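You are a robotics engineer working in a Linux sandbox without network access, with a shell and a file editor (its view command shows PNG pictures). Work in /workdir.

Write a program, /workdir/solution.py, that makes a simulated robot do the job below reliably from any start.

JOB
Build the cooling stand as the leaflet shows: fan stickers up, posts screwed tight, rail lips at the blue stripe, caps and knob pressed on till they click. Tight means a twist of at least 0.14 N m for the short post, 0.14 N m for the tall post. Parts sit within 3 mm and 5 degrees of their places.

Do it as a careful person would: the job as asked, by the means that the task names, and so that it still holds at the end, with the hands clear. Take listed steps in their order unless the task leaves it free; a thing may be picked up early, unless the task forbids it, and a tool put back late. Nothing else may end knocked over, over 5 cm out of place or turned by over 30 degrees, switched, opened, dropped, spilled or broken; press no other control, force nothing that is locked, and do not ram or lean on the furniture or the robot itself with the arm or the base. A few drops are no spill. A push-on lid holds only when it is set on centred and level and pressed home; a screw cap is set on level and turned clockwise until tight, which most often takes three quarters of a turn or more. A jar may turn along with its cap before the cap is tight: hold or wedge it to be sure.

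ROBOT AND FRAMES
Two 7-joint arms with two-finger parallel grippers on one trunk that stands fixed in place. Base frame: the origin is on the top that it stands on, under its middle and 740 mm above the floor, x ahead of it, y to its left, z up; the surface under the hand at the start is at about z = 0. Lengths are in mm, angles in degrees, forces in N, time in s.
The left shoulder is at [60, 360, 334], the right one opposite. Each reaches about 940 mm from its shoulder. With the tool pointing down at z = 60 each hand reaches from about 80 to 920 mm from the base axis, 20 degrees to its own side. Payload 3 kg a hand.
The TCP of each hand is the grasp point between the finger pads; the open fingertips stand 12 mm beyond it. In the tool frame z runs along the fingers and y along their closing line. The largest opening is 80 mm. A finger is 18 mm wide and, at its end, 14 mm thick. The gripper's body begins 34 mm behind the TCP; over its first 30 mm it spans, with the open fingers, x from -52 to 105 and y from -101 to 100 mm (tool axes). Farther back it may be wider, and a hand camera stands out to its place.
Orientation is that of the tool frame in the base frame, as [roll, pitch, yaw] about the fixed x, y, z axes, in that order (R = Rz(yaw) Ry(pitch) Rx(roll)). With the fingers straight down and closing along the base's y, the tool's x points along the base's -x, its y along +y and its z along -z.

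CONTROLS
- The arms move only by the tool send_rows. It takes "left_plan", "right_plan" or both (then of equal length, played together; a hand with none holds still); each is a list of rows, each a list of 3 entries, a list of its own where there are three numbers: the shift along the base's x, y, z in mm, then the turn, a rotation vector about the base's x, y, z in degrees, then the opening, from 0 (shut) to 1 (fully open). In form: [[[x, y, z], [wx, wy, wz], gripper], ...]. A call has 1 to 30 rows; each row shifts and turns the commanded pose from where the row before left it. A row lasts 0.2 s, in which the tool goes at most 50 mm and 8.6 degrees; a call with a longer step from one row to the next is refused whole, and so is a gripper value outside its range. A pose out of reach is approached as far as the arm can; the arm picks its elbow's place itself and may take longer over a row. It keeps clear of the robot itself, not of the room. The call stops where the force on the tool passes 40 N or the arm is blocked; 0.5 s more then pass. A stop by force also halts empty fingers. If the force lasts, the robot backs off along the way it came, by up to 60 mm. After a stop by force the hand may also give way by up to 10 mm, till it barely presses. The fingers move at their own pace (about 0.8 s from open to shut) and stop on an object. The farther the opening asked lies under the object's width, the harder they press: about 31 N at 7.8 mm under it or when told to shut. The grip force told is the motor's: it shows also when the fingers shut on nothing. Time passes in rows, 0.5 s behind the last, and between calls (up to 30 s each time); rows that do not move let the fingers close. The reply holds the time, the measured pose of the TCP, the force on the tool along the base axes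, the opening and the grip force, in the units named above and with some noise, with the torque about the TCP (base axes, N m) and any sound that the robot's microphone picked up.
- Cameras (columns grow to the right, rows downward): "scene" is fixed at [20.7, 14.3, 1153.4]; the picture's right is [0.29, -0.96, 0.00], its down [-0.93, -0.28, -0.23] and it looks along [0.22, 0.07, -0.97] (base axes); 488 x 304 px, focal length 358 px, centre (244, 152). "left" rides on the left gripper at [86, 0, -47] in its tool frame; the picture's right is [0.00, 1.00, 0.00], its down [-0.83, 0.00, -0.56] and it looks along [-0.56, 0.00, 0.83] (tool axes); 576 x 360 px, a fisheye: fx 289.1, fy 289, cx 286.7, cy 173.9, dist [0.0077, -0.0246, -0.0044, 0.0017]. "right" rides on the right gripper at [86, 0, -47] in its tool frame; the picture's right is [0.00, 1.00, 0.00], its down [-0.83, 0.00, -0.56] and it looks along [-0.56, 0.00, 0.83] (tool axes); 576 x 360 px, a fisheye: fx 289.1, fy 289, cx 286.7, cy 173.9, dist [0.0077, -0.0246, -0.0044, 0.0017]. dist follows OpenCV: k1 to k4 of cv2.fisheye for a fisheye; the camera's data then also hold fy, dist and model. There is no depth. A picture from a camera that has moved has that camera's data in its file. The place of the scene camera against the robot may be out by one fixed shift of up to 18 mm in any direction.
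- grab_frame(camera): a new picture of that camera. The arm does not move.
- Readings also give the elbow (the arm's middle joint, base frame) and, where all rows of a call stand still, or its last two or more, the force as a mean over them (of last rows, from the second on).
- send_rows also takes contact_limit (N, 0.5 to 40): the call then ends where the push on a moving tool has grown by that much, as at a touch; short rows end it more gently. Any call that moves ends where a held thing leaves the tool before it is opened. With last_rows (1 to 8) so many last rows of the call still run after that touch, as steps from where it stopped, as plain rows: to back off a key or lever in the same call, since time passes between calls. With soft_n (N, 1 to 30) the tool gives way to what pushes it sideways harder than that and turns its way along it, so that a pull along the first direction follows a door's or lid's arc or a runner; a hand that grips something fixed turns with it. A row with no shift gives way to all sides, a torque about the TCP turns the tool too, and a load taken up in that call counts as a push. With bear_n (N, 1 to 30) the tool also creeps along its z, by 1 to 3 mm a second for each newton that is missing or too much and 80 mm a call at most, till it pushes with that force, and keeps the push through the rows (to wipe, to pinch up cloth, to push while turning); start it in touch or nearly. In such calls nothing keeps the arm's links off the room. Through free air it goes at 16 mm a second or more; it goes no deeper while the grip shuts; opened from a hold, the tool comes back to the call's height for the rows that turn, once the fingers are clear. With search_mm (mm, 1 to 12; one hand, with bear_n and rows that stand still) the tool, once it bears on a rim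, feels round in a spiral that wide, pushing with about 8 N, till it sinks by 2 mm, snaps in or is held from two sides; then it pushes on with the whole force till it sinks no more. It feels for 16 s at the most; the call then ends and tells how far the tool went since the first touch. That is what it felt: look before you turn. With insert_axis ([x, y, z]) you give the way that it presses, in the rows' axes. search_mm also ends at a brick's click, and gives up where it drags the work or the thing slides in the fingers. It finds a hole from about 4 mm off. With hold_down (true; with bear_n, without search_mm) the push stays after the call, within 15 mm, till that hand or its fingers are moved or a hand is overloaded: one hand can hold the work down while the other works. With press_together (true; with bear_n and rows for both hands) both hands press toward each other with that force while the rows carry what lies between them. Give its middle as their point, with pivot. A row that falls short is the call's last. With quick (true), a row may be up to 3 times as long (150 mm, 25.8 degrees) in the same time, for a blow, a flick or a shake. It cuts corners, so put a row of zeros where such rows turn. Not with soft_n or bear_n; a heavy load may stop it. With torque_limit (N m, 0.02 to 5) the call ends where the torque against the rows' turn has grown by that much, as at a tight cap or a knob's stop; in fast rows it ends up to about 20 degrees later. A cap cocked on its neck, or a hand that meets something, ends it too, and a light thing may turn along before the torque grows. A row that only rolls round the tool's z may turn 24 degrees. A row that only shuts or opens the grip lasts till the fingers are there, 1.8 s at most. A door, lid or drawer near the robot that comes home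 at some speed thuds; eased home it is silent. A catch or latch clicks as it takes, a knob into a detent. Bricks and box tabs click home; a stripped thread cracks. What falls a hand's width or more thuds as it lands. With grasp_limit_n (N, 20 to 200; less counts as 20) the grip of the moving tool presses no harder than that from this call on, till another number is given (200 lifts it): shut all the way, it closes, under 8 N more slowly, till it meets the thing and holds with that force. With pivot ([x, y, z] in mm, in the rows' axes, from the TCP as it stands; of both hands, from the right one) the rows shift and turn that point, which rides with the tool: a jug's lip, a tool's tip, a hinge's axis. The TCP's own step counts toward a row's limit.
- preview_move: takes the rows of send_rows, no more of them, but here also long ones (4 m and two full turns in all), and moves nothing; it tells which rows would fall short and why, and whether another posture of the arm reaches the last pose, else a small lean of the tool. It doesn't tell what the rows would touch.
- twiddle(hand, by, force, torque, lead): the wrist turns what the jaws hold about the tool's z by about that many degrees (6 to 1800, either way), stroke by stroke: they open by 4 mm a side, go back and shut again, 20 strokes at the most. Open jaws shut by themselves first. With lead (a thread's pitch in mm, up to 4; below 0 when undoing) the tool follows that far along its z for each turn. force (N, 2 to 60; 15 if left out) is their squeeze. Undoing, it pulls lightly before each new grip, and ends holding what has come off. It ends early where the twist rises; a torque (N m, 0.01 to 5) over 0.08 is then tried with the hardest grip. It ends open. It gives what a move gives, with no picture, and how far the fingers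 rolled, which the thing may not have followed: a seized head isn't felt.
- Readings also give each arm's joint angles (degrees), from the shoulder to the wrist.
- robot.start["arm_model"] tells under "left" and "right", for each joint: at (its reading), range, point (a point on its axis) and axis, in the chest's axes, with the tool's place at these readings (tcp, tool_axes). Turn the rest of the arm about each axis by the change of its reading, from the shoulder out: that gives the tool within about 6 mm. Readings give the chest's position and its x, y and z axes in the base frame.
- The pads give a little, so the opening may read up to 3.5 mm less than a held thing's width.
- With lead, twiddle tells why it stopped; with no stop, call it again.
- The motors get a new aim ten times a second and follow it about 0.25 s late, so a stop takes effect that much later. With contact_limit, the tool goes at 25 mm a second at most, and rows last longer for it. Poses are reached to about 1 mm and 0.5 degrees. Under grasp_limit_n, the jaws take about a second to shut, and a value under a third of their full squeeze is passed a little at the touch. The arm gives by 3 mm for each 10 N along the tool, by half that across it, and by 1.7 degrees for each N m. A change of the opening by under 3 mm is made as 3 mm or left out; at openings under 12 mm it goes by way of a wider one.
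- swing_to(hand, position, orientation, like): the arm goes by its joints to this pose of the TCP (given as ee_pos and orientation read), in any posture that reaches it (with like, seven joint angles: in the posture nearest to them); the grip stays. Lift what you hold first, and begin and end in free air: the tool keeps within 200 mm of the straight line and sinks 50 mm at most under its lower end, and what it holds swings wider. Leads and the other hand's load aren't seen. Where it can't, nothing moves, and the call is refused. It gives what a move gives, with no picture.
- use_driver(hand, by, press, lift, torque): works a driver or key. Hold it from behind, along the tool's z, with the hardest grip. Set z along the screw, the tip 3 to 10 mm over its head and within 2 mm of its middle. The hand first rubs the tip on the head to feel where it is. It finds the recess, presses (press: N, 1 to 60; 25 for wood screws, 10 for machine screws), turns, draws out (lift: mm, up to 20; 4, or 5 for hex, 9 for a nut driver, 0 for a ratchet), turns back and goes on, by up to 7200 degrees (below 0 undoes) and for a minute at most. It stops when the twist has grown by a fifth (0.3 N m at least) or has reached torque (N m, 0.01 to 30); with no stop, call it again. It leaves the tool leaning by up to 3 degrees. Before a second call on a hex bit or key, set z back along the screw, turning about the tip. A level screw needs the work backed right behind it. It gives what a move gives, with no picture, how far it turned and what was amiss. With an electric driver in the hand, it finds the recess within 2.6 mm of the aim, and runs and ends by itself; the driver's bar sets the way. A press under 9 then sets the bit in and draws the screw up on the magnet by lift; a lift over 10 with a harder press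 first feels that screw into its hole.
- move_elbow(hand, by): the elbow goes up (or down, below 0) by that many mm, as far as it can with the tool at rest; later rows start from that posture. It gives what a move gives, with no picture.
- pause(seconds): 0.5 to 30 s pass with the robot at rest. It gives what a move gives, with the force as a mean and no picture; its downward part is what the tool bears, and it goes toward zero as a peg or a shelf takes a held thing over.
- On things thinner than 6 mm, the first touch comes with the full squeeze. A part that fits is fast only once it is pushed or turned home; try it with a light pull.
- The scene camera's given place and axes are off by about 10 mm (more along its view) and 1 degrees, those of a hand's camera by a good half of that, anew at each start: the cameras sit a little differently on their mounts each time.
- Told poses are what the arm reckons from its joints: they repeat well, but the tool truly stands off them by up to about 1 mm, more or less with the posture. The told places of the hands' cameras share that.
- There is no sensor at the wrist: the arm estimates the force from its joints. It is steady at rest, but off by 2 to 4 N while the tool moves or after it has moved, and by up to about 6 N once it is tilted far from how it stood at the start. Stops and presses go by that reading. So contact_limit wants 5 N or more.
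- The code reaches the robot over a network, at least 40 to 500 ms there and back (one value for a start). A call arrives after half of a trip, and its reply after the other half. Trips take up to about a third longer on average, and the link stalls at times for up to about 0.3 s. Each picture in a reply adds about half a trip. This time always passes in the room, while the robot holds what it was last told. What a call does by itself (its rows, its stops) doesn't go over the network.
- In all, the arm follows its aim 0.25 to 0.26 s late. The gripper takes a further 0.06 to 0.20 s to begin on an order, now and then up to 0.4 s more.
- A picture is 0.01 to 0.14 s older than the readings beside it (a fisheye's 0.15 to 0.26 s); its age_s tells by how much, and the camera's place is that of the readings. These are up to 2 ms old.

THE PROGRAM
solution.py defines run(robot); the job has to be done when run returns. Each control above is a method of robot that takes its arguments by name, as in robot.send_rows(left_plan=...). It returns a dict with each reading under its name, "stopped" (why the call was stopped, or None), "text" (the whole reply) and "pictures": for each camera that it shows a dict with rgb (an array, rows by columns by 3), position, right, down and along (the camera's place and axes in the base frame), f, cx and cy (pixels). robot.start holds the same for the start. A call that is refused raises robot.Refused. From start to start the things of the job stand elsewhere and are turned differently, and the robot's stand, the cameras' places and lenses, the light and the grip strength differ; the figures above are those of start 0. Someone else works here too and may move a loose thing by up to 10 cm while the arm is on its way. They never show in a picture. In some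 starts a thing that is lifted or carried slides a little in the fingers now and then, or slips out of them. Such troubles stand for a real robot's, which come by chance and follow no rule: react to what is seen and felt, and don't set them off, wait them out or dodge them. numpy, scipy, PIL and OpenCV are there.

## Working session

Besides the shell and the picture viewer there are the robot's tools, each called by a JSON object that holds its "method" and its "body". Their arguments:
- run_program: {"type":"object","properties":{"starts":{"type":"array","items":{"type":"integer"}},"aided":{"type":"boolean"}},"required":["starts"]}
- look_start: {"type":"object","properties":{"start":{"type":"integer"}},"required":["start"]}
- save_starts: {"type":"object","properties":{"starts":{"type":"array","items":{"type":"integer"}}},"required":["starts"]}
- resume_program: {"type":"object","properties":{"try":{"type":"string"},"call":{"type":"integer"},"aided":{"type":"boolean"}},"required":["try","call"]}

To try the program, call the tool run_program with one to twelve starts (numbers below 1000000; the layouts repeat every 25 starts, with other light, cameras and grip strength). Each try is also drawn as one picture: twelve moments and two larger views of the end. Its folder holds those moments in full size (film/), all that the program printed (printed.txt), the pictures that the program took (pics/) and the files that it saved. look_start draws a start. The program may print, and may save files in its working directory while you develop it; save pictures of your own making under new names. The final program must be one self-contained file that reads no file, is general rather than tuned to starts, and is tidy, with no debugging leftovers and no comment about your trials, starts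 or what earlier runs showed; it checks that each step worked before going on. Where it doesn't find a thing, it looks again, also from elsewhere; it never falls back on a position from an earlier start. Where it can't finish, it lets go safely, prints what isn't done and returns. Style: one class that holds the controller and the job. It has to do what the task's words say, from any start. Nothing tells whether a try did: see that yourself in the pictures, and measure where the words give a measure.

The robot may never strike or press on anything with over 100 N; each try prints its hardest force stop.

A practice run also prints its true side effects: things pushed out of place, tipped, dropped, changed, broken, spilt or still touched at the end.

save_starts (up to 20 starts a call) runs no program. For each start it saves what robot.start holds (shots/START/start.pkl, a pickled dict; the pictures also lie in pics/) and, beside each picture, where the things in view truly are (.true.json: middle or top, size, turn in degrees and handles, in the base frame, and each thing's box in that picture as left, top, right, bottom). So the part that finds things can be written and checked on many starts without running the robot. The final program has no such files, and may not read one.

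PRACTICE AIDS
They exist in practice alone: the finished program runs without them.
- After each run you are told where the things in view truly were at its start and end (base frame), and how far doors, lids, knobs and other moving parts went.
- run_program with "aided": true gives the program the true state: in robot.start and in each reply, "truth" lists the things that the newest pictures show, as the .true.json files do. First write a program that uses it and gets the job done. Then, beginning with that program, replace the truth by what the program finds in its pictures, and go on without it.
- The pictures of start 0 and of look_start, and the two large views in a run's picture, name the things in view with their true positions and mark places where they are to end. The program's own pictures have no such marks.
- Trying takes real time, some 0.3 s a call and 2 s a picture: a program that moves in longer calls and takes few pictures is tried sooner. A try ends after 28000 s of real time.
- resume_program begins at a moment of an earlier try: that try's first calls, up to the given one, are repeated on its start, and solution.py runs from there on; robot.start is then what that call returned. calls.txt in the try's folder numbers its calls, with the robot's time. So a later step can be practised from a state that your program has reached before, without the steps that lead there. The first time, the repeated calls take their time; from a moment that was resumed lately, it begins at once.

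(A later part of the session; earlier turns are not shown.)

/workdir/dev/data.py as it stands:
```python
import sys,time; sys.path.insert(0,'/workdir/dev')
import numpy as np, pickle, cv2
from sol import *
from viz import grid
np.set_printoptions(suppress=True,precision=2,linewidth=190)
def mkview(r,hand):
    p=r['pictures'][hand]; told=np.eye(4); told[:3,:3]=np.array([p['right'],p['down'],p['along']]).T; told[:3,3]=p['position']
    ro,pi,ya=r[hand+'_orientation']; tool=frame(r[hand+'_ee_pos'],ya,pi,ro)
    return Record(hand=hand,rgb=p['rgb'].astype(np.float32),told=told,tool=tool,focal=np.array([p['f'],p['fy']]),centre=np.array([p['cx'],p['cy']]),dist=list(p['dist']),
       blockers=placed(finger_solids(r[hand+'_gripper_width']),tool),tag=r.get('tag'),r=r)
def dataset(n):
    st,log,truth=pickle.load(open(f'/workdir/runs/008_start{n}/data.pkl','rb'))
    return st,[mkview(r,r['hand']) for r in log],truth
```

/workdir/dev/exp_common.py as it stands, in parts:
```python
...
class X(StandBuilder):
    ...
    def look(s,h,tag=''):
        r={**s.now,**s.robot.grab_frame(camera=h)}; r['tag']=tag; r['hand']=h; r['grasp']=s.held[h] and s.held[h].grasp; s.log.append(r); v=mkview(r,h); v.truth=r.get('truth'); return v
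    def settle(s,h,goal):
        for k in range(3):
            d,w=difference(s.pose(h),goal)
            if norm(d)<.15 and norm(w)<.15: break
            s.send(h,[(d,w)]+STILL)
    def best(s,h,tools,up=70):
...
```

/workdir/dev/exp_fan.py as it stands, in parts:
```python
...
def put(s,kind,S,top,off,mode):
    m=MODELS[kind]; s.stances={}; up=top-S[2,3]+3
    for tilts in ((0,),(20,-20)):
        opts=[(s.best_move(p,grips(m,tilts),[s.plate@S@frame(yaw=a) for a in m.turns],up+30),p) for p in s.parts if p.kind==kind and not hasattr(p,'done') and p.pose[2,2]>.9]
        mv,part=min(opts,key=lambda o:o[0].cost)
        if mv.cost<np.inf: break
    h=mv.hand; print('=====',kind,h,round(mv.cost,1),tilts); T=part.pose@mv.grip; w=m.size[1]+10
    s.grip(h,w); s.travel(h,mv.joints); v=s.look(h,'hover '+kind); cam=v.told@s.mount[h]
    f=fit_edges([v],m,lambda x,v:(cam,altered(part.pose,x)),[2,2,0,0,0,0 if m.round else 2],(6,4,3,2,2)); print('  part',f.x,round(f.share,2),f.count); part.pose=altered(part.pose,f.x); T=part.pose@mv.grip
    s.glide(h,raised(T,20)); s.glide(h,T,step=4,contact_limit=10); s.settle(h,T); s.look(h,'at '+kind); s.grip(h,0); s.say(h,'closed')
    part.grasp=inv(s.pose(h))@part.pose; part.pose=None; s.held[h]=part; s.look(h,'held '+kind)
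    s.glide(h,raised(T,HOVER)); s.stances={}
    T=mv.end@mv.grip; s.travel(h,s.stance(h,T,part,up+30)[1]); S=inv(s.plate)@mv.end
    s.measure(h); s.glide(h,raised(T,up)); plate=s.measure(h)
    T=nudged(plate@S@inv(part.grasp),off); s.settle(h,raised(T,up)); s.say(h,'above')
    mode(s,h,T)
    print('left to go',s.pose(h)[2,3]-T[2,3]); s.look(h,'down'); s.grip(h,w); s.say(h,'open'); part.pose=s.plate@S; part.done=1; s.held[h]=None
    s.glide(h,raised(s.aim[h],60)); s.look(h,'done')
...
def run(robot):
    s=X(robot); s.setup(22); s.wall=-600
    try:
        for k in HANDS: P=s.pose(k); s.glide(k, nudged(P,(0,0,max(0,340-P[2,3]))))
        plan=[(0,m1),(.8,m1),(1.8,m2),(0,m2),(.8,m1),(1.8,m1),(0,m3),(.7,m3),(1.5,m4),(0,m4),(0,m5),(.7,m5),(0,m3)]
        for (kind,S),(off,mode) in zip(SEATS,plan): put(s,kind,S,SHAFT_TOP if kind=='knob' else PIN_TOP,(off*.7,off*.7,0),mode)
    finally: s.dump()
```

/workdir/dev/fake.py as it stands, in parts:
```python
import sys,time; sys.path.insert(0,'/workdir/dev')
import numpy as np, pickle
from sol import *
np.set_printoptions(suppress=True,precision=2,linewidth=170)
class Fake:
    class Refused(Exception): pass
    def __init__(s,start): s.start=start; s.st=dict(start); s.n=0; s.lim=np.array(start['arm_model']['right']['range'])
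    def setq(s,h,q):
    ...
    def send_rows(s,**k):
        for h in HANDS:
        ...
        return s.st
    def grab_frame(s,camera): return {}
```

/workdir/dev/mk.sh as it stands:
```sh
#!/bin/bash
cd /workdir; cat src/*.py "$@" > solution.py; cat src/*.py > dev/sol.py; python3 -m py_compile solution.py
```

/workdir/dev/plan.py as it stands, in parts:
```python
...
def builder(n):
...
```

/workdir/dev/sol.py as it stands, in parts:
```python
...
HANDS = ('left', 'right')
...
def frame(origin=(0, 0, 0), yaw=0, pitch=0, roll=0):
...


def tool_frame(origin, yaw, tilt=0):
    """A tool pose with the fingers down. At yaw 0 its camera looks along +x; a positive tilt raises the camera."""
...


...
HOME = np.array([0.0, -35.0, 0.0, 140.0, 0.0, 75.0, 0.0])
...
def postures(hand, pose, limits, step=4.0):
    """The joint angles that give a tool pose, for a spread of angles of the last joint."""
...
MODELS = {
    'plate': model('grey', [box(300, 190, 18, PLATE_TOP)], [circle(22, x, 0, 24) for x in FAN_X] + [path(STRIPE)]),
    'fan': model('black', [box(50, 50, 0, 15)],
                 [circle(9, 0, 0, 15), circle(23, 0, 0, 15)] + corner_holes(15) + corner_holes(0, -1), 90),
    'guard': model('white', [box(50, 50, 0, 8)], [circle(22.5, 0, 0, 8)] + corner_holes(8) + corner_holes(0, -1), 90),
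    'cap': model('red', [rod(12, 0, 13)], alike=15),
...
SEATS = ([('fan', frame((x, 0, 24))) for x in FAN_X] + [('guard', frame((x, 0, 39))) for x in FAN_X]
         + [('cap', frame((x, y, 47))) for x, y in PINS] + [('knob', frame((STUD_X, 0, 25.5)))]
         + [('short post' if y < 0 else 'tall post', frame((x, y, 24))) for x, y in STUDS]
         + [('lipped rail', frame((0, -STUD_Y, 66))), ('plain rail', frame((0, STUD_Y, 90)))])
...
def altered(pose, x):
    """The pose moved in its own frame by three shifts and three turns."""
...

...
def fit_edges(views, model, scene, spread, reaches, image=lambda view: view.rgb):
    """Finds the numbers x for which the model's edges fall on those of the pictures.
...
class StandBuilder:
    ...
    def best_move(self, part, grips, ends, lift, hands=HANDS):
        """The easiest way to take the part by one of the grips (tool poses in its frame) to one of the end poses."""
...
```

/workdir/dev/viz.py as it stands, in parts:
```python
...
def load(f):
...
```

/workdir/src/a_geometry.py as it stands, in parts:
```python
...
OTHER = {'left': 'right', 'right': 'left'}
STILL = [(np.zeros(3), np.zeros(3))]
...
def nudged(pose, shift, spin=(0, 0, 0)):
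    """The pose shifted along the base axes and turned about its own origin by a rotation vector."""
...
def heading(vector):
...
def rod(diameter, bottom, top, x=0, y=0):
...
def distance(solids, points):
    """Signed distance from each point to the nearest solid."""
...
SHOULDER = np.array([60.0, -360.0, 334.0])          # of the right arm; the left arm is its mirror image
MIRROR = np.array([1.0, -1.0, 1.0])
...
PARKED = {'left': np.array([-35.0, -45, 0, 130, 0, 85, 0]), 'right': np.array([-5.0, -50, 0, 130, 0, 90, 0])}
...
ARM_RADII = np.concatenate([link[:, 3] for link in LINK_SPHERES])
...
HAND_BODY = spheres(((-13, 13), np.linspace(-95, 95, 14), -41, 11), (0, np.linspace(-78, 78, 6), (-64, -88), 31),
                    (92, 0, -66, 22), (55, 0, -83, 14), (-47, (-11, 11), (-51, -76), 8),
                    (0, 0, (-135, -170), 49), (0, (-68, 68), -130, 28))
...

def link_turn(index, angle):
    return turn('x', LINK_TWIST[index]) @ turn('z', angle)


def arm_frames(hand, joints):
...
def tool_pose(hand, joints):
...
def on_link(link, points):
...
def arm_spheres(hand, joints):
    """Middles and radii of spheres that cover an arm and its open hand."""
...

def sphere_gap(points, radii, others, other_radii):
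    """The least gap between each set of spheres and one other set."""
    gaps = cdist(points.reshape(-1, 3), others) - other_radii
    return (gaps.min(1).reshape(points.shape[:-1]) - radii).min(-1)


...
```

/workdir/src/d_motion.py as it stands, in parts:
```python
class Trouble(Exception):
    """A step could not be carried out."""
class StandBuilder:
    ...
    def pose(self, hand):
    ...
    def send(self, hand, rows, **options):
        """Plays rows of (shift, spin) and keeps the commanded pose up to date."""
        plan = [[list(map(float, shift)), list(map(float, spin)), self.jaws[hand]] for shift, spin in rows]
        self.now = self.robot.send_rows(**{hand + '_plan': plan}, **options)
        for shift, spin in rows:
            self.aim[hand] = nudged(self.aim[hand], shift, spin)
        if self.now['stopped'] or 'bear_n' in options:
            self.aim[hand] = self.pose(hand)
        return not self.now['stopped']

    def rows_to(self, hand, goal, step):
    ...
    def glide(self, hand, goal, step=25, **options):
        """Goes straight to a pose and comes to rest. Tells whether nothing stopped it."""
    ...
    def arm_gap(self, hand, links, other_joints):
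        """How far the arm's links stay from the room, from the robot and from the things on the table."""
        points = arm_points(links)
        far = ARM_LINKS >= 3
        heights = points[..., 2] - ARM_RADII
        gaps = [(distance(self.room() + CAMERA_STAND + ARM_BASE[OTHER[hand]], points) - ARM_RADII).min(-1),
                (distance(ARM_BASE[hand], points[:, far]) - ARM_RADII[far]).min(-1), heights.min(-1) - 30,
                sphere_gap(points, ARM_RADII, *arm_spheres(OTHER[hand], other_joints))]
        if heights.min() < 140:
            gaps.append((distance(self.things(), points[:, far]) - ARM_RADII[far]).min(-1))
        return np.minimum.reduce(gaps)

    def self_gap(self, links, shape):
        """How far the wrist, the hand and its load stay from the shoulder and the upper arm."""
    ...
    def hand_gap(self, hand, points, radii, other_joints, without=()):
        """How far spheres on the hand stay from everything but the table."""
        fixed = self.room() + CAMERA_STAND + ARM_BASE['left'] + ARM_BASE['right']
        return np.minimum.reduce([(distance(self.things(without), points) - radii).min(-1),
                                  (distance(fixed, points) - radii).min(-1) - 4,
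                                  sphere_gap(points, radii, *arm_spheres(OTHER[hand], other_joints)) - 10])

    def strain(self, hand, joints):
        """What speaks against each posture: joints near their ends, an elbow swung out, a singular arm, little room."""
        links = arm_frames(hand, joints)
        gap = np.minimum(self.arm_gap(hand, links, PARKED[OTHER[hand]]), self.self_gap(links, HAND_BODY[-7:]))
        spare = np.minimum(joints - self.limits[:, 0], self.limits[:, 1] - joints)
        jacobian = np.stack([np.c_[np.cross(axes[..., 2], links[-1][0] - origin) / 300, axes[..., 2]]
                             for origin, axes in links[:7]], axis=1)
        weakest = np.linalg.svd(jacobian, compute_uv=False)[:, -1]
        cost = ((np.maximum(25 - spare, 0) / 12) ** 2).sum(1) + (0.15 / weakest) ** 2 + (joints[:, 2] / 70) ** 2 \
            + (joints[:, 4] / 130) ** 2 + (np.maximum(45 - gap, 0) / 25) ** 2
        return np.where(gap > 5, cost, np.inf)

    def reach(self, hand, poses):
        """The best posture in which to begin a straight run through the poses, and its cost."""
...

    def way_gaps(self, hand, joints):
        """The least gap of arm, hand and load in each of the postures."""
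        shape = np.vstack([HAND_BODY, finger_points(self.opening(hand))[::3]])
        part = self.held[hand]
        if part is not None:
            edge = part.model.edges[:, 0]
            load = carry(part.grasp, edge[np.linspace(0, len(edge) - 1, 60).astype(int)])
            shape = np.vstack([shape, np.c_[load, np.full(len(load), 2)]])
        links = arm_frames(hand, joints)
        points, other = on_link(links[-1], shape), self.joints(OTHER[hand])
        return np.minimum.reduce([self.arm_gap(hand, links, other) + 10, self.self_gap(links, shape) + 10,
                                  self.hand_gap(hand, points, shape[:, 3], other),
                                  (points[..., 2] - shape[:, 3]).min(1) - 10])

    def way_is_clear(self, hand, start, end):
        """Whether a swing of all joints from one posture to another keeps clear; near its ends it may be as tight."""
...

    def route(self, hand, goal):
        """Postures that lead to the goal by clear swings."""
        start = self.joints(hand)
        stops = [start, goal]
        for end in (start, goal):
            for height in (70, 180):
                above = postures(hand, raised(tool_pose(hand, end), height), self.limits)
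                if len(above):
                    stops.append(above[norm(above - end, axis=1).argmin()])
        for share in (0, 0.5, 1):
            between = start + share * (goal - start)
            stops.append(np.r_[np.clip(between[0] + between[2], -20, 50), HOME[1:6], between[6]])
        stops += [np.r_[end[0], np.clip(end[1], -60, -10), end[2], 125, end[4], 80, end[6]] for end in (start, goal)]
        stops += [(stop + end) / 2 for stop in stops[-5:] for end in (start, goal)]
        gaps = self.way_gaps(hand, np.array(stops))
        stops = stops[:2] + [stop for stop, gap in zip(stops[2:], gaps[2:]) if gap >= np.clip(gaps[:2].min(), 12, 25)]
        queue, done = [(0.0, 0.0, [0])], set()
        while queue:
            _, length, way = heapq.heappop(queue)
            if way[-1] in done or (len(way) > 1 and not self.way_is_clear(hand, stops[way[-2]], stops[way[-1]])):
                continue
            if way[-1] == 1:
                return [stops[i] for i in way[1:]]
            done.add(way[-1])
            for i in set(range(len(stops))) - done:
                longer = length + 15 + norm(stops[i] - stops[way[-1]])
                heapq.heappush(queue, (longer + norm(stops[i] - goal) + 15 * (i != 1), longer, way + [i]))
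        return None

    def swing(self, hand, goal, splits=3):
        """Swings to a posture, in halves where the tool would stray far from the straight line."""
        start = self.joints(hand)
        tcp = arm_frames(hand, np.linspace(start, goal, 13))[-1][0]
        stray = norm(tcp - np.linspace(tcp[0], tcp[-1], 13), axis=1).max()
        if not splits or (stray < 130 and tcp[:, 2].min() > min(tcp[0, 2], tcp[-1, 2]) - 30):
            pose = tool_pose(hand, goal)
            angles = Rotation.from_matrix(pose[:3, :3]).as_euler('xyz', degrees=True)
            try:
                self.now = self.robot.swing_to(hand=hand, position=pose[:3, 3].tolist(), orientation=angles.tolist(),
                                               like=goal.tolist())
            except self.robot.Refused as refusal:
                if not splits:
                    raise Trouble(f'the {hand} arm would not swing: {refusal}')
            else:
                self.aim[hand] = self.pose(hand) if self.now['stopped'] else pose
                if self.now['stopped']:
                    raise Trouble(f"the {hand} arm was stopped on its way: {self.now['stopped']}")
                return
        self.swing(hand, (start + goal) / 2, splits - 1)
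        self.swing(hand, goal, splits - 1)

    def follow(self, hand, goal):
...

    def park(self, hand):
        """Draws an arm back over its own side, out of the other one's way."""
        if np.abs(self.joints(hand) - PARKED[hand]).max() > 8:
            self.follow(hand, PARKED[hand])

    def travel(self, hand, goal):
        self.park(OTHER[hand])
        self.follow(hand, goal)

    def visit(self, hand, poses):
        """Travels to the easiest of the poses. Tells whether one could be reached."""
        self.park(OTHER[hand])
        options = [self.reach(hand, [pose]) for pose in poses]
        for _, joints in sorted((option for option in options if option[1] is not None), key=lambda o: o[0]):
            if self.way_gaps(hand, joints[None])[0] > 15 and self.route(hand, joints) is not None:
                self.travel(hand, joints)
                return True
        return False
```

```bash
cd /workdir
python3 - <<'E'
p='src/a_geometry.py'; s=open(p).read()
import re
s=re.sub(r"PARKED = .*\n","",s)
s=s.replace('''def sphere_gap(''','''def parked(hand, spot):
    """A posture in which an arm leaves the most room for the other one to work at a spot."""
    away = spot[:2] * (MIRROR[:2] if hand == 'left' else 1) - SHOULDER[:2]
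    if norm(away) > 340:
        return np.array([-15.0 if hand == 'left' else 0.0, -55, 0, 120, 0, 90, 0])
    bearing = 15 * np.round(heading(away) / 15)
    if hand == 'left' and bearing > 50:
        return np.array([bearing - 180, -10, 0, 110, 0, 80, 0])
    return np.array([np.clip(bearing, -15, 45 if hand == 'left' else 15), -65, 0, 110, 0, 90, 0])


def sphere_gap(''')
open(p,'w').write(s)
p='src/d_motion.py'; s=open(p).read()
s=s.replace("sphere_gap(points, ARM_RADII, *arm_spheres(OTHER[hand], other_joints))]","sphere_gap(points, ARM_RADII, *arm_spheres(OTHER[hand], other_joints)) - 10]")
s=s.replace('''                                  (distance(fixed, points) - radii).min(-1) - 4,
''','''                                  (distance(fixed, points) - radii).min(-1) - 4,
                                  (distance(BASE_COLUMNS, points) - np.where(radii > 4, radii + 28, 0)).min(-1),
''')
s=s.replace("self.arm_gap(hand, links, PARKED[OTHER[hand]]), self.self_gap(links, HAND_BODY[-7:]))","self.arm_gap(hand, links, parked(OTHER[hand], links[-1][0][0])),\n                         self.self_gap(links, HAND_BODY[-7:]))")
s=s[:s.index('    def park(self, hand):')]+'''    def travel(self, hand, goal):
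        """Takes the other arm out of the way, then swings to a posture."""
        other, spot = OTHER[hand], tool_pose(hand, goal)[:3, 3]
        rest = parked(other, spot)
        if np.abs(self.joints(other) - rest).max() > 8:
            if self.route(other, rest) is None:
                self.follow(hand, parked(hand, np.array([400, 0])))
            self.follow(other, rest)
        self.follow(hand, goal)

    def visit(self, hand, poses):
        """Travels to the easiest of the poses. Tells whether one could be reached."""
        options = [self.reach(hand, [pose]) for pose in poses]
        for _, joints in sorted((option for option in options if option[1] is not None), key=lambda o: o[0]):
            rest = parked(OTHER[hand], tool_pose(hand, joints)[:3, 3])
            if self.way_gaps(hand, joints[None], rest)[0] > 15:
                try:
                    self.travel(hand, joints)
                    return True
                except Trouble:
                    continue
        return False

'''
s=s.replace("def way_gaps(self, hand, joints):","def way_gaps(self, hand, joints, other=None):")
s=s.replace("points, other = on_link(links[-1], shape), self.joints(OTHER[hand])","points, other = on_link(links[-1], shape), self.joints(OTHER[hand]) if other is None else other")
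s=s.replace('''        if self.now['stopped'] or 'bear_n' in options:
            self.aim[hand] = self.pose(hand)
        return not self.now['stopped']
''','''        halted = bool(self.now['stopped']) or 'out of reach' in self.now['text']
        if halted or 'bear_n' in options:
            self.aim[hand] = self.pose(hand)
        return not halted
''')
open(p,'w').write(s)
p='src/a_geometry.py'; s=open(p).read()
s=s.replace("\n\n\ndef link_turn","\nBASE_COLUMNS = [rod(150, 0, 145, 60, y) for y in (360, -360)]\n\n\ndef link_turn")
open(p,'w').write(s)
p='src/f_planning.py'; s=open(p).read()
s=s.replace("PARKED[OTHER[hand]]","parked(OTHER[hand], tool[:3, 3])")
open(p,'w').write(s)
p='dev/exp_common.py'; s=open(p).read()
s=s.replace("r={**s.now,**s.robot.grab_frame(camera=h)};","s.send(h,STILL); r={**s.now,**s.robot.grab_frame(camera=h)};")
s=s.replace("s.send(h,[(d,w)]+STILL)","if not s.glide(h,nudged(s.aim[h],d,w)): raise Trouble('settle')")
open(p,'w').write(s)
p='dev/exp_fan.py'; s=open(p).read()
s=s.replace("((0,),(20,-20))","((0,),(15,-15,30,-30))")
open(p,'w').write(s)
E
dev/mk.sh dev/exp_common.py dev/exp_fan.py
```

```text
(no output)
```

{"method": "run_program", "body": {"starts": [22], "aided": true}}

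```text
start 22: the program crashed; ended at 298 s after 240 calls; force stops 0; side effects: none; picture: runs/014_start22/film.png
truly, at the start (base frame, mm): cooler plate middle [294.0, 94.0, 27.0], turned -96.0 degrees; small fan middle [205.0, 312.0, 8.0], turned 128.0 degrees; fan guard middle [360.0, 320.0, 16.0], turned -90.0 degrees; small fan middle [294.0, 342.0, 8.0], turned -91.0 degrees; fan guard middle [360.0, 405.0, 16.0], turned -90.0 degrees; small fan middle [289.0, 483.0, 8.0], turned 9.0 degrees; fan guard middle [363.0, 479.0, 16.0], turned -87.0 degrees; lipped rail middle [426.0, 417.0, 14.0], turned -89.0 degrees; plain rail middle [450.0, -240.0, 7.0], turned -86.0 degrees; pin cap middle [254.0, -93.0, 7.0], turned -143.0 degrees; pin cap middle [284.0, -145.0, 7.0], turned -172.0 degrees; pin cap middle [281.0, -208.0, 7.0], turned 20.0 degrees; pin cap middle [258.0, -259.0, 7.0], turned -90.0 degrees; short post middle [375.0, -116.0, 13.0], turned 175.0 degrees; short post middle [357.0, -177.0, 13.0], turned 112.0 degrees; tall post middle [342.0, -261.0, 13.0], turned -50.0 degrees
truly, at the end (base frame, mm): cooler plate middle [294.0, 94.0, 27.0], turned -96.0 degrees; small fan middle [287.0, 19.0, 32.0], turned 175.0 degrees; fan guard middle [302.0, 169.0, 43.0], turned -96.0 degrees; small fan middle [302.0, 169.0, 32.0], turned -6.0 degrees; fan guard middle [295.0, 95.0, 43.0], turned 174.0 degrees; small fan middle [295.0, 95.0, 32.0], turned 84.0 degrees; fan guard middle [287.0, 19.0, 43.0], turned -96.0 degrees; lipped rail middle [426.0, 417.0, 14.0], turned -89.0 degrees; plain rail middle [450.0, -240.0, 7.0], turned -86.0 degrees; pin cap middle [254.0, -93.0, 7.0], turned -143.0 degrees; pin cap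 middle [140.0, -101.0, 7.0], turned 50.0 degrees; pin cap middle [284.0, -145.0, 7.0], turned -172.0 degrees; pin cap middle [281.0, -208.0, 7.0], turned 20.0 degrees; pin cap middle [180.0, -306.0, 7.0], turned -68.0 degrees; pin cap middle [258.0, -259.0, 7.0], turned -90.0 degrees; short post middle [375.0, -116.0, 13.0], turned 175.0 degrees
8  0.01  0.04  0.09] 0.86 311
  hand [ 0.03  0.21 -0.27 -0.09  0.1   0.04] [0.27 0.09 0.2  0.33 0.26 0.28] 0.9 188  plate [-0.42  0.04  0.26  0.02  0.04  0.06] 0.86 269
above: t238 p [-1.41 -0.14 72.2 ] F [0.5, 0.4, 1.7] T [0.12, 0.03, 0.14] w 49.0 27.1 
down: t240 p [-0.99 -0.3  54.  ] F [-1.1, 0.9, 1.8] T [0.06, -0.03, 0.13] w 49.0 27.5 stopped in row 8 (left hand): the force on the tool changed by as much as was asked; the commanded pose now lies on the row's line, as far along as the tool got
left to go 0.02763425590801205
open: t242 p [-0.99 -0.3  54.  ] F [0.0, 1.2, 1.2] T [0.04, 0.0, 0.11] w 59.8 0.1 
===== guard left 5.6 (0,)
  part [ 0.66  0.47  0.    0.    0.   -0.3 ] 0.99 205
closed: t263 p [-389.57   31.87   26.1 ] F [-0.1, -0.2, 0.6] T [0.21, -0.08, 0.13] w 49.0 26.9 
  hand [-0.09 -0.08 -0.01  0.32  0.03  0.02] [0.09 0.25 0.19 0.26 0.32 0.27] 0.91 186  plate [-0.53 -0.09  0.29  0.04  0.05  0.03] 0.87 260
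  hand [ 0.22 -0.03  0.1  -0.01 -0.04  0.03] [0.09 0.25 0.19 0.26 0.33 0.27] 0.89 187  plate [-0.09 -0.1   0.29  0.05  0.06  0.01] 0.86 192
above: t280 p [73.04  0.91 70.6 ] F [1.0, 0.0, 1.3] T [0.0, -0.15, 0.21] w 49.0 27.1 
down: t282 p [73.83  0.98 52.9 ] F [0.1, -0.1, 2.0] T [-0.05, 0.05, 0.3] w 49.0 27.3 stopped in row 8 (left hand): the force on the tool changed by as much as was asked; the commanded pose now lies on the row's line, as far along as the tool got
left to go -0.028411993889982057
open: t284 p [73.83  0.98 52.9 ] F [1.2, 0.4, 0.9] T [0.0, 0.19, 0.26] w 60.2 0.0 
===== cap right 9.2 (0,)
Traceback (most recent call last):
  File "solution.py", line 811, in run
    for (kind,S),(off,mode) in zip(SEATS,plan): put(s,kind,S,SHAFT_TOP if kind=='knob' else PIN_TOP,(off*.7,off*.7,0),mode)
                                                ~~~^^^^^^^^^^^^^^^^^^^^^^^^^^^^^^^^^^^^^^^^^^^^^^^^^^^^^^^^^^^^^^^^^^^^^^^^
  File "solution.py", line 781, in put
    s.grip(h,w); s.travel(h,mv.joints); v=s.look(h,'hover '+kind); cam=v.told@s.mount[h]
                 ~~~~~~~~^^^^^^^^^^^^^
  File "solution.py", line 668, in travel
    self.follow(hand, goal)
    ~~~~~~~~~~~^^^^^^^^^^^^
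  File "solution.py", line 656, in follow
    raise Trouble(f'the {hand} arm finds no clear way')
<run_path>.Trouble: the right arm finds no clear way
```

```bash
cd /workdir && cut -c1-330 runs/014_start22/printed.txt | sed 's/; the commanded.*//' | head -52; grep -c REFUSED runs/014_start22/calls.log;  grep REFUSED runs/014_start22/calls.log | sort | uniq -c; tail -6 runs/014_start22/calls.log | cut -c1-250
```

```text
===== fan right 6.4 (0,)
  part [-0.1   0.02  0.    0.    0.    0.38] 0.98 244
closed: t22 p [-246.77  -24.79   13.8 ] F [0.5, 0.1, 0.8] T [0.02, -0.12, -0.14] w 49.3 26.9 
  hand [ 0.01  0.05 -0.31 -0.06  0.16  0.06] [0.1  0.22 0.13 0.21 0.26 0.27] 0.9 227  plate [-0.34 -0.49 -0.01  0.   -0.01 -0.1 ] 0.9 312
  hand [ 0.08  0.23  0.4  -0.01  0.06  0.02] [0.09 0.22 0.13 0.21 0.26 0.26] 0.9 227  plate [-0.28 -0.61  0.25  0.03  0.01 -0.18] 0.84 277
above: t36 p [-74.68   0.23  70.7 ] F [0.0, 0.9, -0.4] T [0.01, -0.09, -0.1] w 49.3 26.6 
down: t40 p [-75.05  -0.11  37.9 ] F [-1.0, -0.1, 4.4] T [-0.21, 0.02, 0.0] w 49.3 27.0 
left to go 0.23402056246919045
open: t42 p [-74.66   0.03  36.8 ] F [-0.6, 1.1, 2.4] T [-0.39, -0.04, -0.05] w 60.2 0.0 
===== fan left 12.6 (0,)
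  part [0.52 0.94 0.   0.   0.   0.35] 0.94 244
closed: t74 p [-387.27  -42.05   14.2 ] F [-0.5, 0.9, 0.3] T [0.05, 0.0, 0.04] w 49.3 27.0 
  hand [-0.67 -0.29 -0.18 -0.1   0.02 -0.12] [0.23 0.09 0.14 0.27 0.22 0.26] 0.91 227  plate [-0.34 -0.21  0.11 -0.01 -0.02 -0.01] 0.82 311
  hand [ 0.21 -0.16  0.09 -0.03  0.02 -0.07] [0.23 0.09 0.14 0.27 0.22 0.26] 0.89 226  plate [-0.62 -0.05  0.28  0.01 -0.04 -0.  ] 0.87 301
above: t89 p [-1.68 -0.47 71.2 ] F [2.1, 0.4, 0.6] T [0.1, 0.25, 0.21] w 49.3 27.4 
down: t93 p [-1.67  0.54 38.2 ] F [-0.1, 1.0, 2.7] T [-0.02, -0.12, 0.14] w 49.3 26.9 stopped in row 13 (left hand): the force on the tool changed by as much as was asked
left to go -0.07205348441102899
open: t95 p [-1.67  0.54 38.1 ] F [0.4, 0.9, 2.4] T [0.0, -0.13, 0.15] w 60.5 0.1 
===== fan right 5.9 (15, -15, 30, -30)
  part [ 0.47  0.48  0.    0.    0.   -0.23] 0.95 244
closed: t119 p [-208.28 -110.4    16.8 ] F [-0.4, 0.5, 2.2] T [-0.1, -0.14, -0.02] w 49.3 26.8 
  hand [ 0.35  0.03 -0.3   0.02  0.1   0.07] [0.25 0.1  0.09 0.19 0.17 0.32] 0.94 226  plate [-0.28  0.11 -0.01 -0.02 -0.06 -0.11] 0.93 286
  hand [-0.66 -0.07  0.11  0.   -0.05  0.  ] [0.25 0.1  0.09 0.19 0.17 0.32] 0.95 225  plate [-0.41  0.27  0.08 -0.01 -0.04 -0.1 ] 0.93 252
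above: t144 p [73.5   1.35 73.6 ] F [0.9, -0.4, 0.7] T [-0.12, 0.08, -0.36] w 49.3 26.5 
bear: t147 p [73.42  1.04 70.9 ] F [-0.8, -1.9, 7.3] T [-0.31, 0.07, -0.44] w 49.3 26.8 
search: t152 p [75.18 -0.49 41.6 ] F [0.3, 0.8, 2.1] T [-0.14, -0.19, -0.29] w 49.3 27.0 the right tool went since the first touch: [-1.7, -1.5, -29.3] | stopped in row 10 (right hand): it sank and bears again, or is held from two sides
left to go 0.7735704760025826
open: t154 p [75.18 -0.49 41.5 ] F [0.1, 0.7, 1.3] T [-0.11, -0.22, -0.29] w 60.5 0.2 
===== guard right 2.1 (0,)
  part [-0.33  0.33  0.    0.    0.   -0.  ] 1.0 205
closed: t173 p [-231.27   43.71   26.7 ] F [0.1, -0.2, 0.2] T [-0.08, -0.07, -0.01] w 49.0 27.2 
  hand [ 0.26 -0.8   0.06 -0.2  -0.01  0.06] [0.09 0.27 0.18 0.23 0.3  0.27] 0.9 187  plate [-0.09  0.01  0.09 -0.02 -0.01 -0.09] 0.95 225
  hand [ 0.12 -0.16  0.25 -0.04 -0.01  0.01] [0.09 0.26 0.18 0.23 0.3  0.26] 0.91 187  plate [-0.08 -0.3   0.14 -0.02 -0.01 -0.04] 1.0 178
above: t186 p [-75.06  -0.01  71.3 ] F [0.0, -0.1, 0.9] T [-0.02, 0.05, -0.22] w 49.0 26.8 
bear: t189 p [-75.82   0.62  53.6 ] F [-1.5, -0.1, 4.9] T [-0.16, 0.01, -0.2] w 49.0 27.0 
left to go 0.3731751393275786
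open: t191 p [-75.23  -0.32  51.2 ] F [-1.3, 0.4, 1.9] T [-0.15, -0.03, -0.16] w 59.8 0.1 
===== guard left 8.3 (0,)
  part [0.   0.47 0.   0.   0.   0.03] 0.96 205
closed: t220 p [-314.75   36.37   27.  ] F [0.6, 1.0, 0.8] T [-0.08, 0.05, 0.2] w 49.0 27.0 
  hand [-0.03  0.29  0.26  0.11  0.34 -0.22] [0.28 0.09 0.2  0.33 0.26 0.28] 0.91 187  plate [-0.46 -0.17  0.18  0.01  0.04  0.09] 0.86 311
  hand [ 0.03  0.21 -0.27 -0.09  0.1   0.04] [0.27 0.09 0.2  0.33 0.26 0.28] 0.9 188  plate [-0.42  0.04  0.26  0.02  0.04  0.06] 0.86 269
above: t238 p [-1.41 -0.14 72.2 ] F [0.5, 0.4, 1.7] T [0.12, 0.03, 0.14] w 49.0 27.1 
down: t240 p [-0.99 -0.3  54.  ] F [-1.1, 0.9, 1.8] T [0.06, -0.03, 0.13] w 49.0 27.5 stopped in row 8 (left hand): the force on the tool changed by as much as was asked
left to go 0.02763425590801205
open: t242 p [-0.99 -0.3  54.  ] F [0.0, 1.2, 1.2] T [0.04, 0.0, 0.11] w 59.8 0.1 
===== guard left 5.6 (0,)
  part [ 0.66  0.47  0.    0.    0.   -0.3 ] 0.99 205
closed: t263 p [-389.57   31.87   26.1 ] F [-0.1, -0.2, 0.6] T [0.21, -0.08, 0.13] w 49.0 26.9 
  hand [-0.09 -0.08 -0.01  0.32  0.03  0.02] [0.09 0.25 0.19 0.26 0.32 0.27] 0.91 186  plate [-0.53 -0.09  0.29  0.04  0.05  0.03] 0.87 260
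  hand [ 0.22 -0.03  0.1  -0.01 -0.04  0.03] [0.09 0.25 0.19 0.26 0.33 0.27] 0.89 187  plate [-0.09 -0.1   0.29  0.05  0.06  0.01] 0.86 192
above: t280 p [73.04  0.91 70.6 ] F [1.0, 0.0, 1.3] T [0.0, -0.15, 0.21] w 49.0 27.1 
10
     10      REFUSED it found no way there; nothing moved
238 swing_to {'hand': 'left', 'position': [319.7, 429.6, 669.5], 'orientation': [-180.0, 25.0, -165.0], 'like': [-15.0, -55.0, 0.0, 120.0, 0.0, 90.0, 0.0]}
     REFUSED it found no way there; nothing moved
239 swing_to {'hand': 'left', 'position': [448.5, 340.3, 554.4], 'orientation': [-175.5, 18.2, -169.7], 'like': [2.9, -40.4, -0.1, 128.6, 0.2, 73.0, 12.4]}
     t295.7 [448.5, 339.7, 554.0] [-175.6, 18.3, -169.7] F[0.9, -0.4, 1.5] T[0.19, 0.02, 0.14] w60.2 g0.1 q[3, -40, 0, 129, 0, 73, 12] 
240 swing_to {'hand': 'left', 'position': [319.7, 429.6, 669.5], 'orientation': [-180.0, 25.0, -165.0], 'like': [-15.0, -55.0, 0.0, 120.0, 0.0, 90.0, 0.0]}
     t297.8 [320.0, 429.9, 669.5] [179.9, 24.8, -165.2] F[1.4, 0.2, 2.0] T[-0.2, 0.25, 0.11] w60.2 g0.0 q[-14, -55, 0, 120, 0, 90, 0] 
```

```bash
cd /workdir && cat > dev/t13.py <<'E'
from data import *
log=pickle.load(open('/workdir/runs/014_start22/log.pkl','rb')); cal=pickle.load(open('/workdir/dev/cal.pkl','rb'))
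for r in log[:16]:
    v=mkview(r,r['hand']); M=inv(v.tool)@v.told; s=''
    if r['grasp'] is not None and r['tag']!='done':
        cam=np.eye(4); G=inv(frame((86,0,-47))@frame(yaw=0))
        m=MODELS['fan']; cam=v.told@cal[22,v.hand][1]
        f=fit_edges([v],m,lambda x,v:(cam,v.tool@altered(r['grasp'],x)),[2,2,2,2,2,2],(6,4,3,2,2)); s=(inv(cam)@v.tool@altered(r['grasp'],f.x))[:3,3]
    print(r['hand'][0],r['tag'].ljust(10),M[:3,3],r['pictures'][v.hand]['age_s'],s)
E
python3 dev/t13.py
```

```text
r hover fan  [ 85.4   -1.04 -47.7 ] 0.24 
r at fan     [ 85.7   -0.81 -47.4 ] 0.251 
r held fan   [ 85.65  -0.95 -47.84] 0.244 [  4.23  38.19 106.6 ]
r over fan   [ 85.84  -0.87 -47.55] 0.23 [  4.22  38.12 106.56]
r over fan   [ 85.63  -0.95 -47.95] 0.261 [  4.23  38.11 106.57]
r down       [ 85.66  -0.7  -47.64] 0.234 [  4.2   38.12 106.55]
r done       [ 85.73  -1.01 -47.74] 0.258 
l hover fan  [ 86.33   0.94 -47.85] 0.235 
l at fan     [ 86.61   0.89 -47.96] 0.219 
l held fan   [ 86.51   0.88 -47.86] 0.239 [ -0.52  34.96 108.24]
l over fan   [ 86.31   1.09 -47.65] 0.236 [ -0.5   34.97 108.32]
l over fan   [ 86.53   1.27 -47.75] 0.243 [ -0.49  34.95 108.31]
l down       [ 86.06   0.99 -47.92] 0.24 [ -0.52  34.98 108.24]
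l done       [ 86.45   1.1  -47.82] 0.231 
r hover fan  [ 85.42  -0.96 -48.15] 0.259 
r at fan     [ 85.59  -0.84 -48.09] 0.239 
```

```bash
cd /workdir && cat > dev/t14.py <<'E'
from plan import *
import sol
sol.FINGER_ROOM=5; sol.HOVER=60
b=builder(22); b.wall=-600
for h in HANDS: b.robot.setq(h,parked(h,np.array([400,0])))
b.now=b.robot.st
m=MODELS['cap']; G=[frame(yaw=a)@tool_frame(m.hold,0) for a in m.turns]
for p in b.parts:
  if p.kind=='cap':
    mv=b.best_move(p,G,[b.plate@SEATS[6][1]@frame(yaw=a) for a in m.turns],40)
    if mv.cost<99: print(p.pose[:2,3],mv.cost,mv.hand,mv.joints.round(),b.way_gaps(mv.hand,mv.joints[None]),b.route(mv.hand,mv.joints), b.way_gaps(mv.hand,np.linspace(b.joints(mv.hand),mv.joints,12)).round())
E
python3 dev/t14.py
```

```text
[254. -93.] 3.7399465691392253 right [-43.  39.  78. 160. -78.  39.   9.] [41.87] [array([-42.96,  39.38,  77.84, 160.46, -77.93,  39.36,   9.  ])] [112. 112. 113. 114. 115. 117. 119. 105.  60.  31.  25.  42.]
[ 284. -145.] 4.866134052831258 right [ 12.  22.  40. 143. 144. -24.  46.] [47.94] [array([ 12.14,  22.04,  40.35, 142.68, 144.02, -24.43,  45.83])] [112. 112. 112. 112. 112. 112. 113.  98.  49.  57.  68.  48.]
[ 281. -208.] 4.910432654308735 right [  2.  17.  41. 150. 146. -20. -50.] [50.08] [array([  2.33,  16.74,  41.27, 150.44, 146.23, -19.98, -50.48])] [112. 112. 112. 112. 112. 112. 112.  70.  65.  87.  56.  50.]
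[ 258. -259.] 5.892637576525203 left [ 60.  39.  13. 104. -13.  39.   5.] [12.85] [array([ 60.25,  38.92,  12.79, 103.53, -12.78,  38.95,   5.26])] [184. 198. 203. 210. 212. 182. 169. 126. 102.  95. 101.  13.]
[ 140. -101.] 4.860535209837453 right [ 105.   17.  -41.  150. -146.  -20.   88.] [41.36] [array([ 104.96,   17.09,  -41.15,  149.93, -146.08,  -20.27,   87.84])] [112.  99.  77.  68.  72.  90. 118. 152. 148.  81.  28.  41.]
```

```bash
cd /workdir && python3 - <<'E'
p='src/d_motion.py'; s=open(p).read()
a=s.index("    def route(self"); b=s.index("    def swing(self")
s=s[:a]+'''    def stops(self, hand, start, goal):
        """Postures that a way may pass through: above its ends, drawn back over the base, and scattered between."""
        stops = []
        for end in (start, goal):
            pose = tool_pose(hand, end)
            outward = (pose[:3, 3] - SHOULDER * (MIRROR if hand == 'left' else 1)) * [1, 1, 0]
            for out, up in ((0, 70), (0, 180), (60, 60), (130, 130), (-110, 110)):
                above = postures(hand, nudged(pose, out * outward / norm(outward) + [0, 0, up]), self.limits)
                if len(above):
                    stops.append(above[norm(above - end, axis=1).argmin()])
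        drawn = [np.r_[np.clip(mix[0] + mix[2], -20, 50), HOME[1:6], mix[6]] for mix in np.linspace(start, goal, 3)]
        drawn += [np.r_[end[0], np.clip(end[1], -60, -10), end[2], 125, end[4], 80, end[6]] for end in (start, goal)]
        stops += drawn + [(stop + end) / 2 for stop in drawn for end in (start, goal)]
        yield stops
        chance = np.random.default_rng(0)
        scattered = np.array(stops)[chance.integers(len(stops), size=80)] + chance.normal(0, 20, (80, 7))
        yield stops + list(np.clip(scattered, self.limits[:, 0] + 6, self.limits[:, 1] - 6))

    def route(self, hand, goal):
        """Postures that lead to the goal by clear swings, or None."""
        start = self.joints(hand)
        if self.way_is_clear(hand, start, goal):
            return [goal]
        wanted = np.clip(self.way_gaps(hand, np.array([start, goal])).min(), 12, 25)
        for stops in self.stops(hand, start, goal):
            stops = [start, goal] + list(np.array(stops)[self.way_gaps(hand, np.array(stops)) >= wanted])
            queue, done = [(0.0, 0.0, [0])], set()
            while queue:
                _, length, way = heapq.heappop(queue)
                if way[-1] in done or (len(way) > 1 and not self.way_is_clear(hand, stops[way[-2]], stops[way[-1]])):
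                    continue
                if way[-1] == 1:
                    return [stops[i] for i in way[1:]]
                done.add(way[-1])
                for i in set(range(len(stops))) - done:
                    longer = length + 15 + norm(stops[i] - stops[way[-1]])
                    heapq.heappush(queue, (longer + 1.5 * norm(stops[i] - goal) + 15 * (i != 1), longer, way + [i]))
        return None

'''+s[b:]
open(p,'w').write(s)
p='dev/exp_fan.py'; s=open(p).read()
s=s.replace("""        for k in HANDS: P=s.pose(k); s.glide(k, nudged(P,(0,0,max(0,340-P[2,3]))))
""","""        for (kind,S) in SEATS[:6]:
            p=[p for p in s.parts if p.kind==kind and not hasattr(p,'done')][0]; p.done=1; p.pose=s.plate@S
""").replace("in zip(SEATS,plan):","in list(zip(SEATS,plan))[6:]:")
open(p,'w').write(s)
E
dev/mk.sh dev/exp_common.py dev/exp_fan.py
```

```text
(no output)
```

{"method": "resume_program", "body": {"try": "014_start22", "call": 240, "aided": true}}

```text
refused: call: 1 to 230 in that try
```

{"method": "resume_program", "body": {"try": "014_start22", "call": 230, "aided": true}}

```text
start 22: the program crashed; ended at 563 s after 221 calls; force stops 0; side effects: none; picture: runs/015_start22/film.png
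truly, at the start (base frame, mm): cooler plate middle [294.0, 94.0, 27.0], turned -96.0 degrees; small fan middle [205.0, 312.0, 8.0], turned 128.0 degrees; fan guard middle [360.0, 320.0, 16.0], turned -90.0 degrees; small fan middle [294.0, 342.0, 8.0], turned -91.0 degrees; fan guard middle [360.0, 405.0, 16.0], turned -90.0 degrees; small fan middle [289.0, 483.0, 8.0], turned 9.0 degrees; fan guard middle [363.0, 479.0, 16.0], turned -87.0 degrees; lipped rail middle [426.0, 417.0, 14.0], turned -89.0 degrees; plain rail middle [450.0, -240.0, 7.0], turned -86.0 degrees; pin cap middle [254.0, -93.0, 7.0], turned -143.0 degrees; pin cap middle [284.0, -145.0, 7.0], turned -172.0 degrees; pin cap middle [281.0, -208.0, 7.0], turned 20.0 degrees; pin cap middle [258.0, -259.0, 7.0], turned -90.0 degrees; short post middle [375.0, -116.0, 13.0], turned 175.0 degrees; short post middle [357.0, -177.0, 13.0], turned 112.0 degrees; tall post middle [342.0, -261.0, 13.0], turned -50.0 degrees
truly, at the end (base frame, mm): cooler plate middle [293.0, 95.0, 27.0], turned -96.0 degrees; small fan middle [286.0, 21.0, 32.0], turned 174.0 degrees; fan guard middle [301.0, 169.0, 43.0], turned -96.0 degrees; small fan middle [301.0, 171.0, 32.0], turned -6.0 degrees; fan guard middle [294.0, 95.0, 43.0], turned 174.0 degrees; small fan middle [293.0, 95.0, 32.0], turned 84.0 degrees; fan guard middle [286.0, 21.0, 43.0], turned -96.0 degrees; lipped rail middle [426.0, 417.0, 14.0], turned -89.0 degrees; plain rail middle [450.0, -240.0, 7.0], turned -86.0 degrees; pin cap middle [283.0, 192.0, 55.0], turned -96.0 degrees; pin cap middle [268.0, 43.0, 54.0], turned 114.0 degrees; pin cap middle [275.0, 117.0, 54.0], turned -156.0 degrees; pin cap middle [319.0, 148.0,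 54.0], turned -96.0 degrees; pin cap middle [293.0, 6.0, 53.0], turned -140.0 degrees; pin cap middle [311.0, 74.0, 54.0], turned -5.0 degrees; short post middle [375.0, -116.0, 13.0], turned 175.0 degrees
| heard: snap | stopped in row 10 (left hand): it sank and bears again, or is held from two sides; the commanded pose is now the measured one
left to go -1.5084470589089278
open: t486 p [18.87 18.79 61.1 ] F [0.4, 2.3, 0.1] T [-0.27, 0.01, -0.04] w 21.8 0.0 
===== cap left 7.4 (0,)
  part [ 1.03 -0.42  0.    0.    0.    0.  ] 0.76 78
closed: t503 p [ 207.23 -133.34   14.5 ] F [1.4, 0.7, 0.9] T [0.08, 0.07, 0.04] w 11.2 26.8 
  hand [ 0.95  0.41 -0.3  -0.14  0.04  0.  ] [0.51 0.73 0.56 0.99 1.   1.  ] 0.71 34  plate [-1.43 -0.78  0.07 -0.01 -0.05 -0.1 ] 0.91 269
  hand [ 1.01  0.49 -0.38 -0.14  0.06  0.  ] [0.35 0.74 0.52 0.99 1.   1.  ] 0.97 35  plate [-1.43 -0.74  0.18 -0.01 -0.03 -0.11] 0.9 221
above: t516 p [ 53.91 -19.52  71.4 ] F [0.8, -0.6, 0.6] T [0.1, 0.12, -0.03] w 11.2 26.9 
bear: t519 p [ 53.28 -20.29  61.  ] F [-4.7, 8.6, 24.6] T [0.08, -0.08, 0.13] w 10.9 27.1 heard: snap
left to go -1.0902164423476464
open: t522 p [ 53.19 -20.4   61.  ] F [0.9, 0.2, 2.2] T [0.1, -0.09, 0.09] w 21.8 0.1 
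===== cap left 4.0 (15, -15, 30, -30)
  part [-0.8   1.16  0.    0.    0.    0.  ] 0.62 78
closed: t540 p [407.32 -74.57  17.6 ] F [0.5, 0.9, -0.4] T [-0.1, 0.07, 0.21] w 11.2 27.3 
  hand [-0.64 -0.44 -0.46  0.46 -0.1  -0.  ] [0.29 0.92 0.22 0.93 0.92 1.  ] 0.7 47  plate [-2.84 -0.61 -0.07  0.01 -0.05 -0.13] 0.94 370
  hand [ 0.14 -0.06 -0.31  0.15 -0.06  0.  ] [0.37 0.87 0.16 0.83 0.93 1.  ] 0.83 46  plate [-1.82 -0.65  0.01  0.01 -0.03 -0.14] 0.95 237
above: t555 p [92.75 20.49 75.6 ] F [0.4, -0.9, 0.4] T [0.16, 0.09, 0.13] w 11.2 26.4 
bear: t558 p [87.68 14.67 62.1 ] F [2.0, -3.1, 25.4] T [-0.37, -0.12, 0.21] w 11.2 27.5 
left to go -3.024419271315004
open: t561 p [87.59 14.57 62.2 ] F [0.5, 0.5, 1.6] T [-0.01, -0.08, 0.14] w 22.1 0.1 
Traceback (most recent call last):
  File "solution.py", line 822, in run
    for (kind,S),(off,mode) in list(zip(SEATS,plan))[6:]: put(s,kind,S,SHAFT_TOP if kind=='knob' else PIN_TOP,(off*.7,off*.7,0),mode)
                                                          ~~~^^^^^^^^^^^^^^^^^^^^^^^^^^^^^^^^^^^^^^^^^^^^^^^^^^^^^^^^^^^^^^^^^^^^^^^^
  File "solution.py", line 788, in put
    mv,part=min(opts,key=lambda o:o[0].cost)
            ~~~^^^^^^^^^^^^^^^^^^^^^^^^^^^^^
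ValueError: min() iterable argument is empty
```

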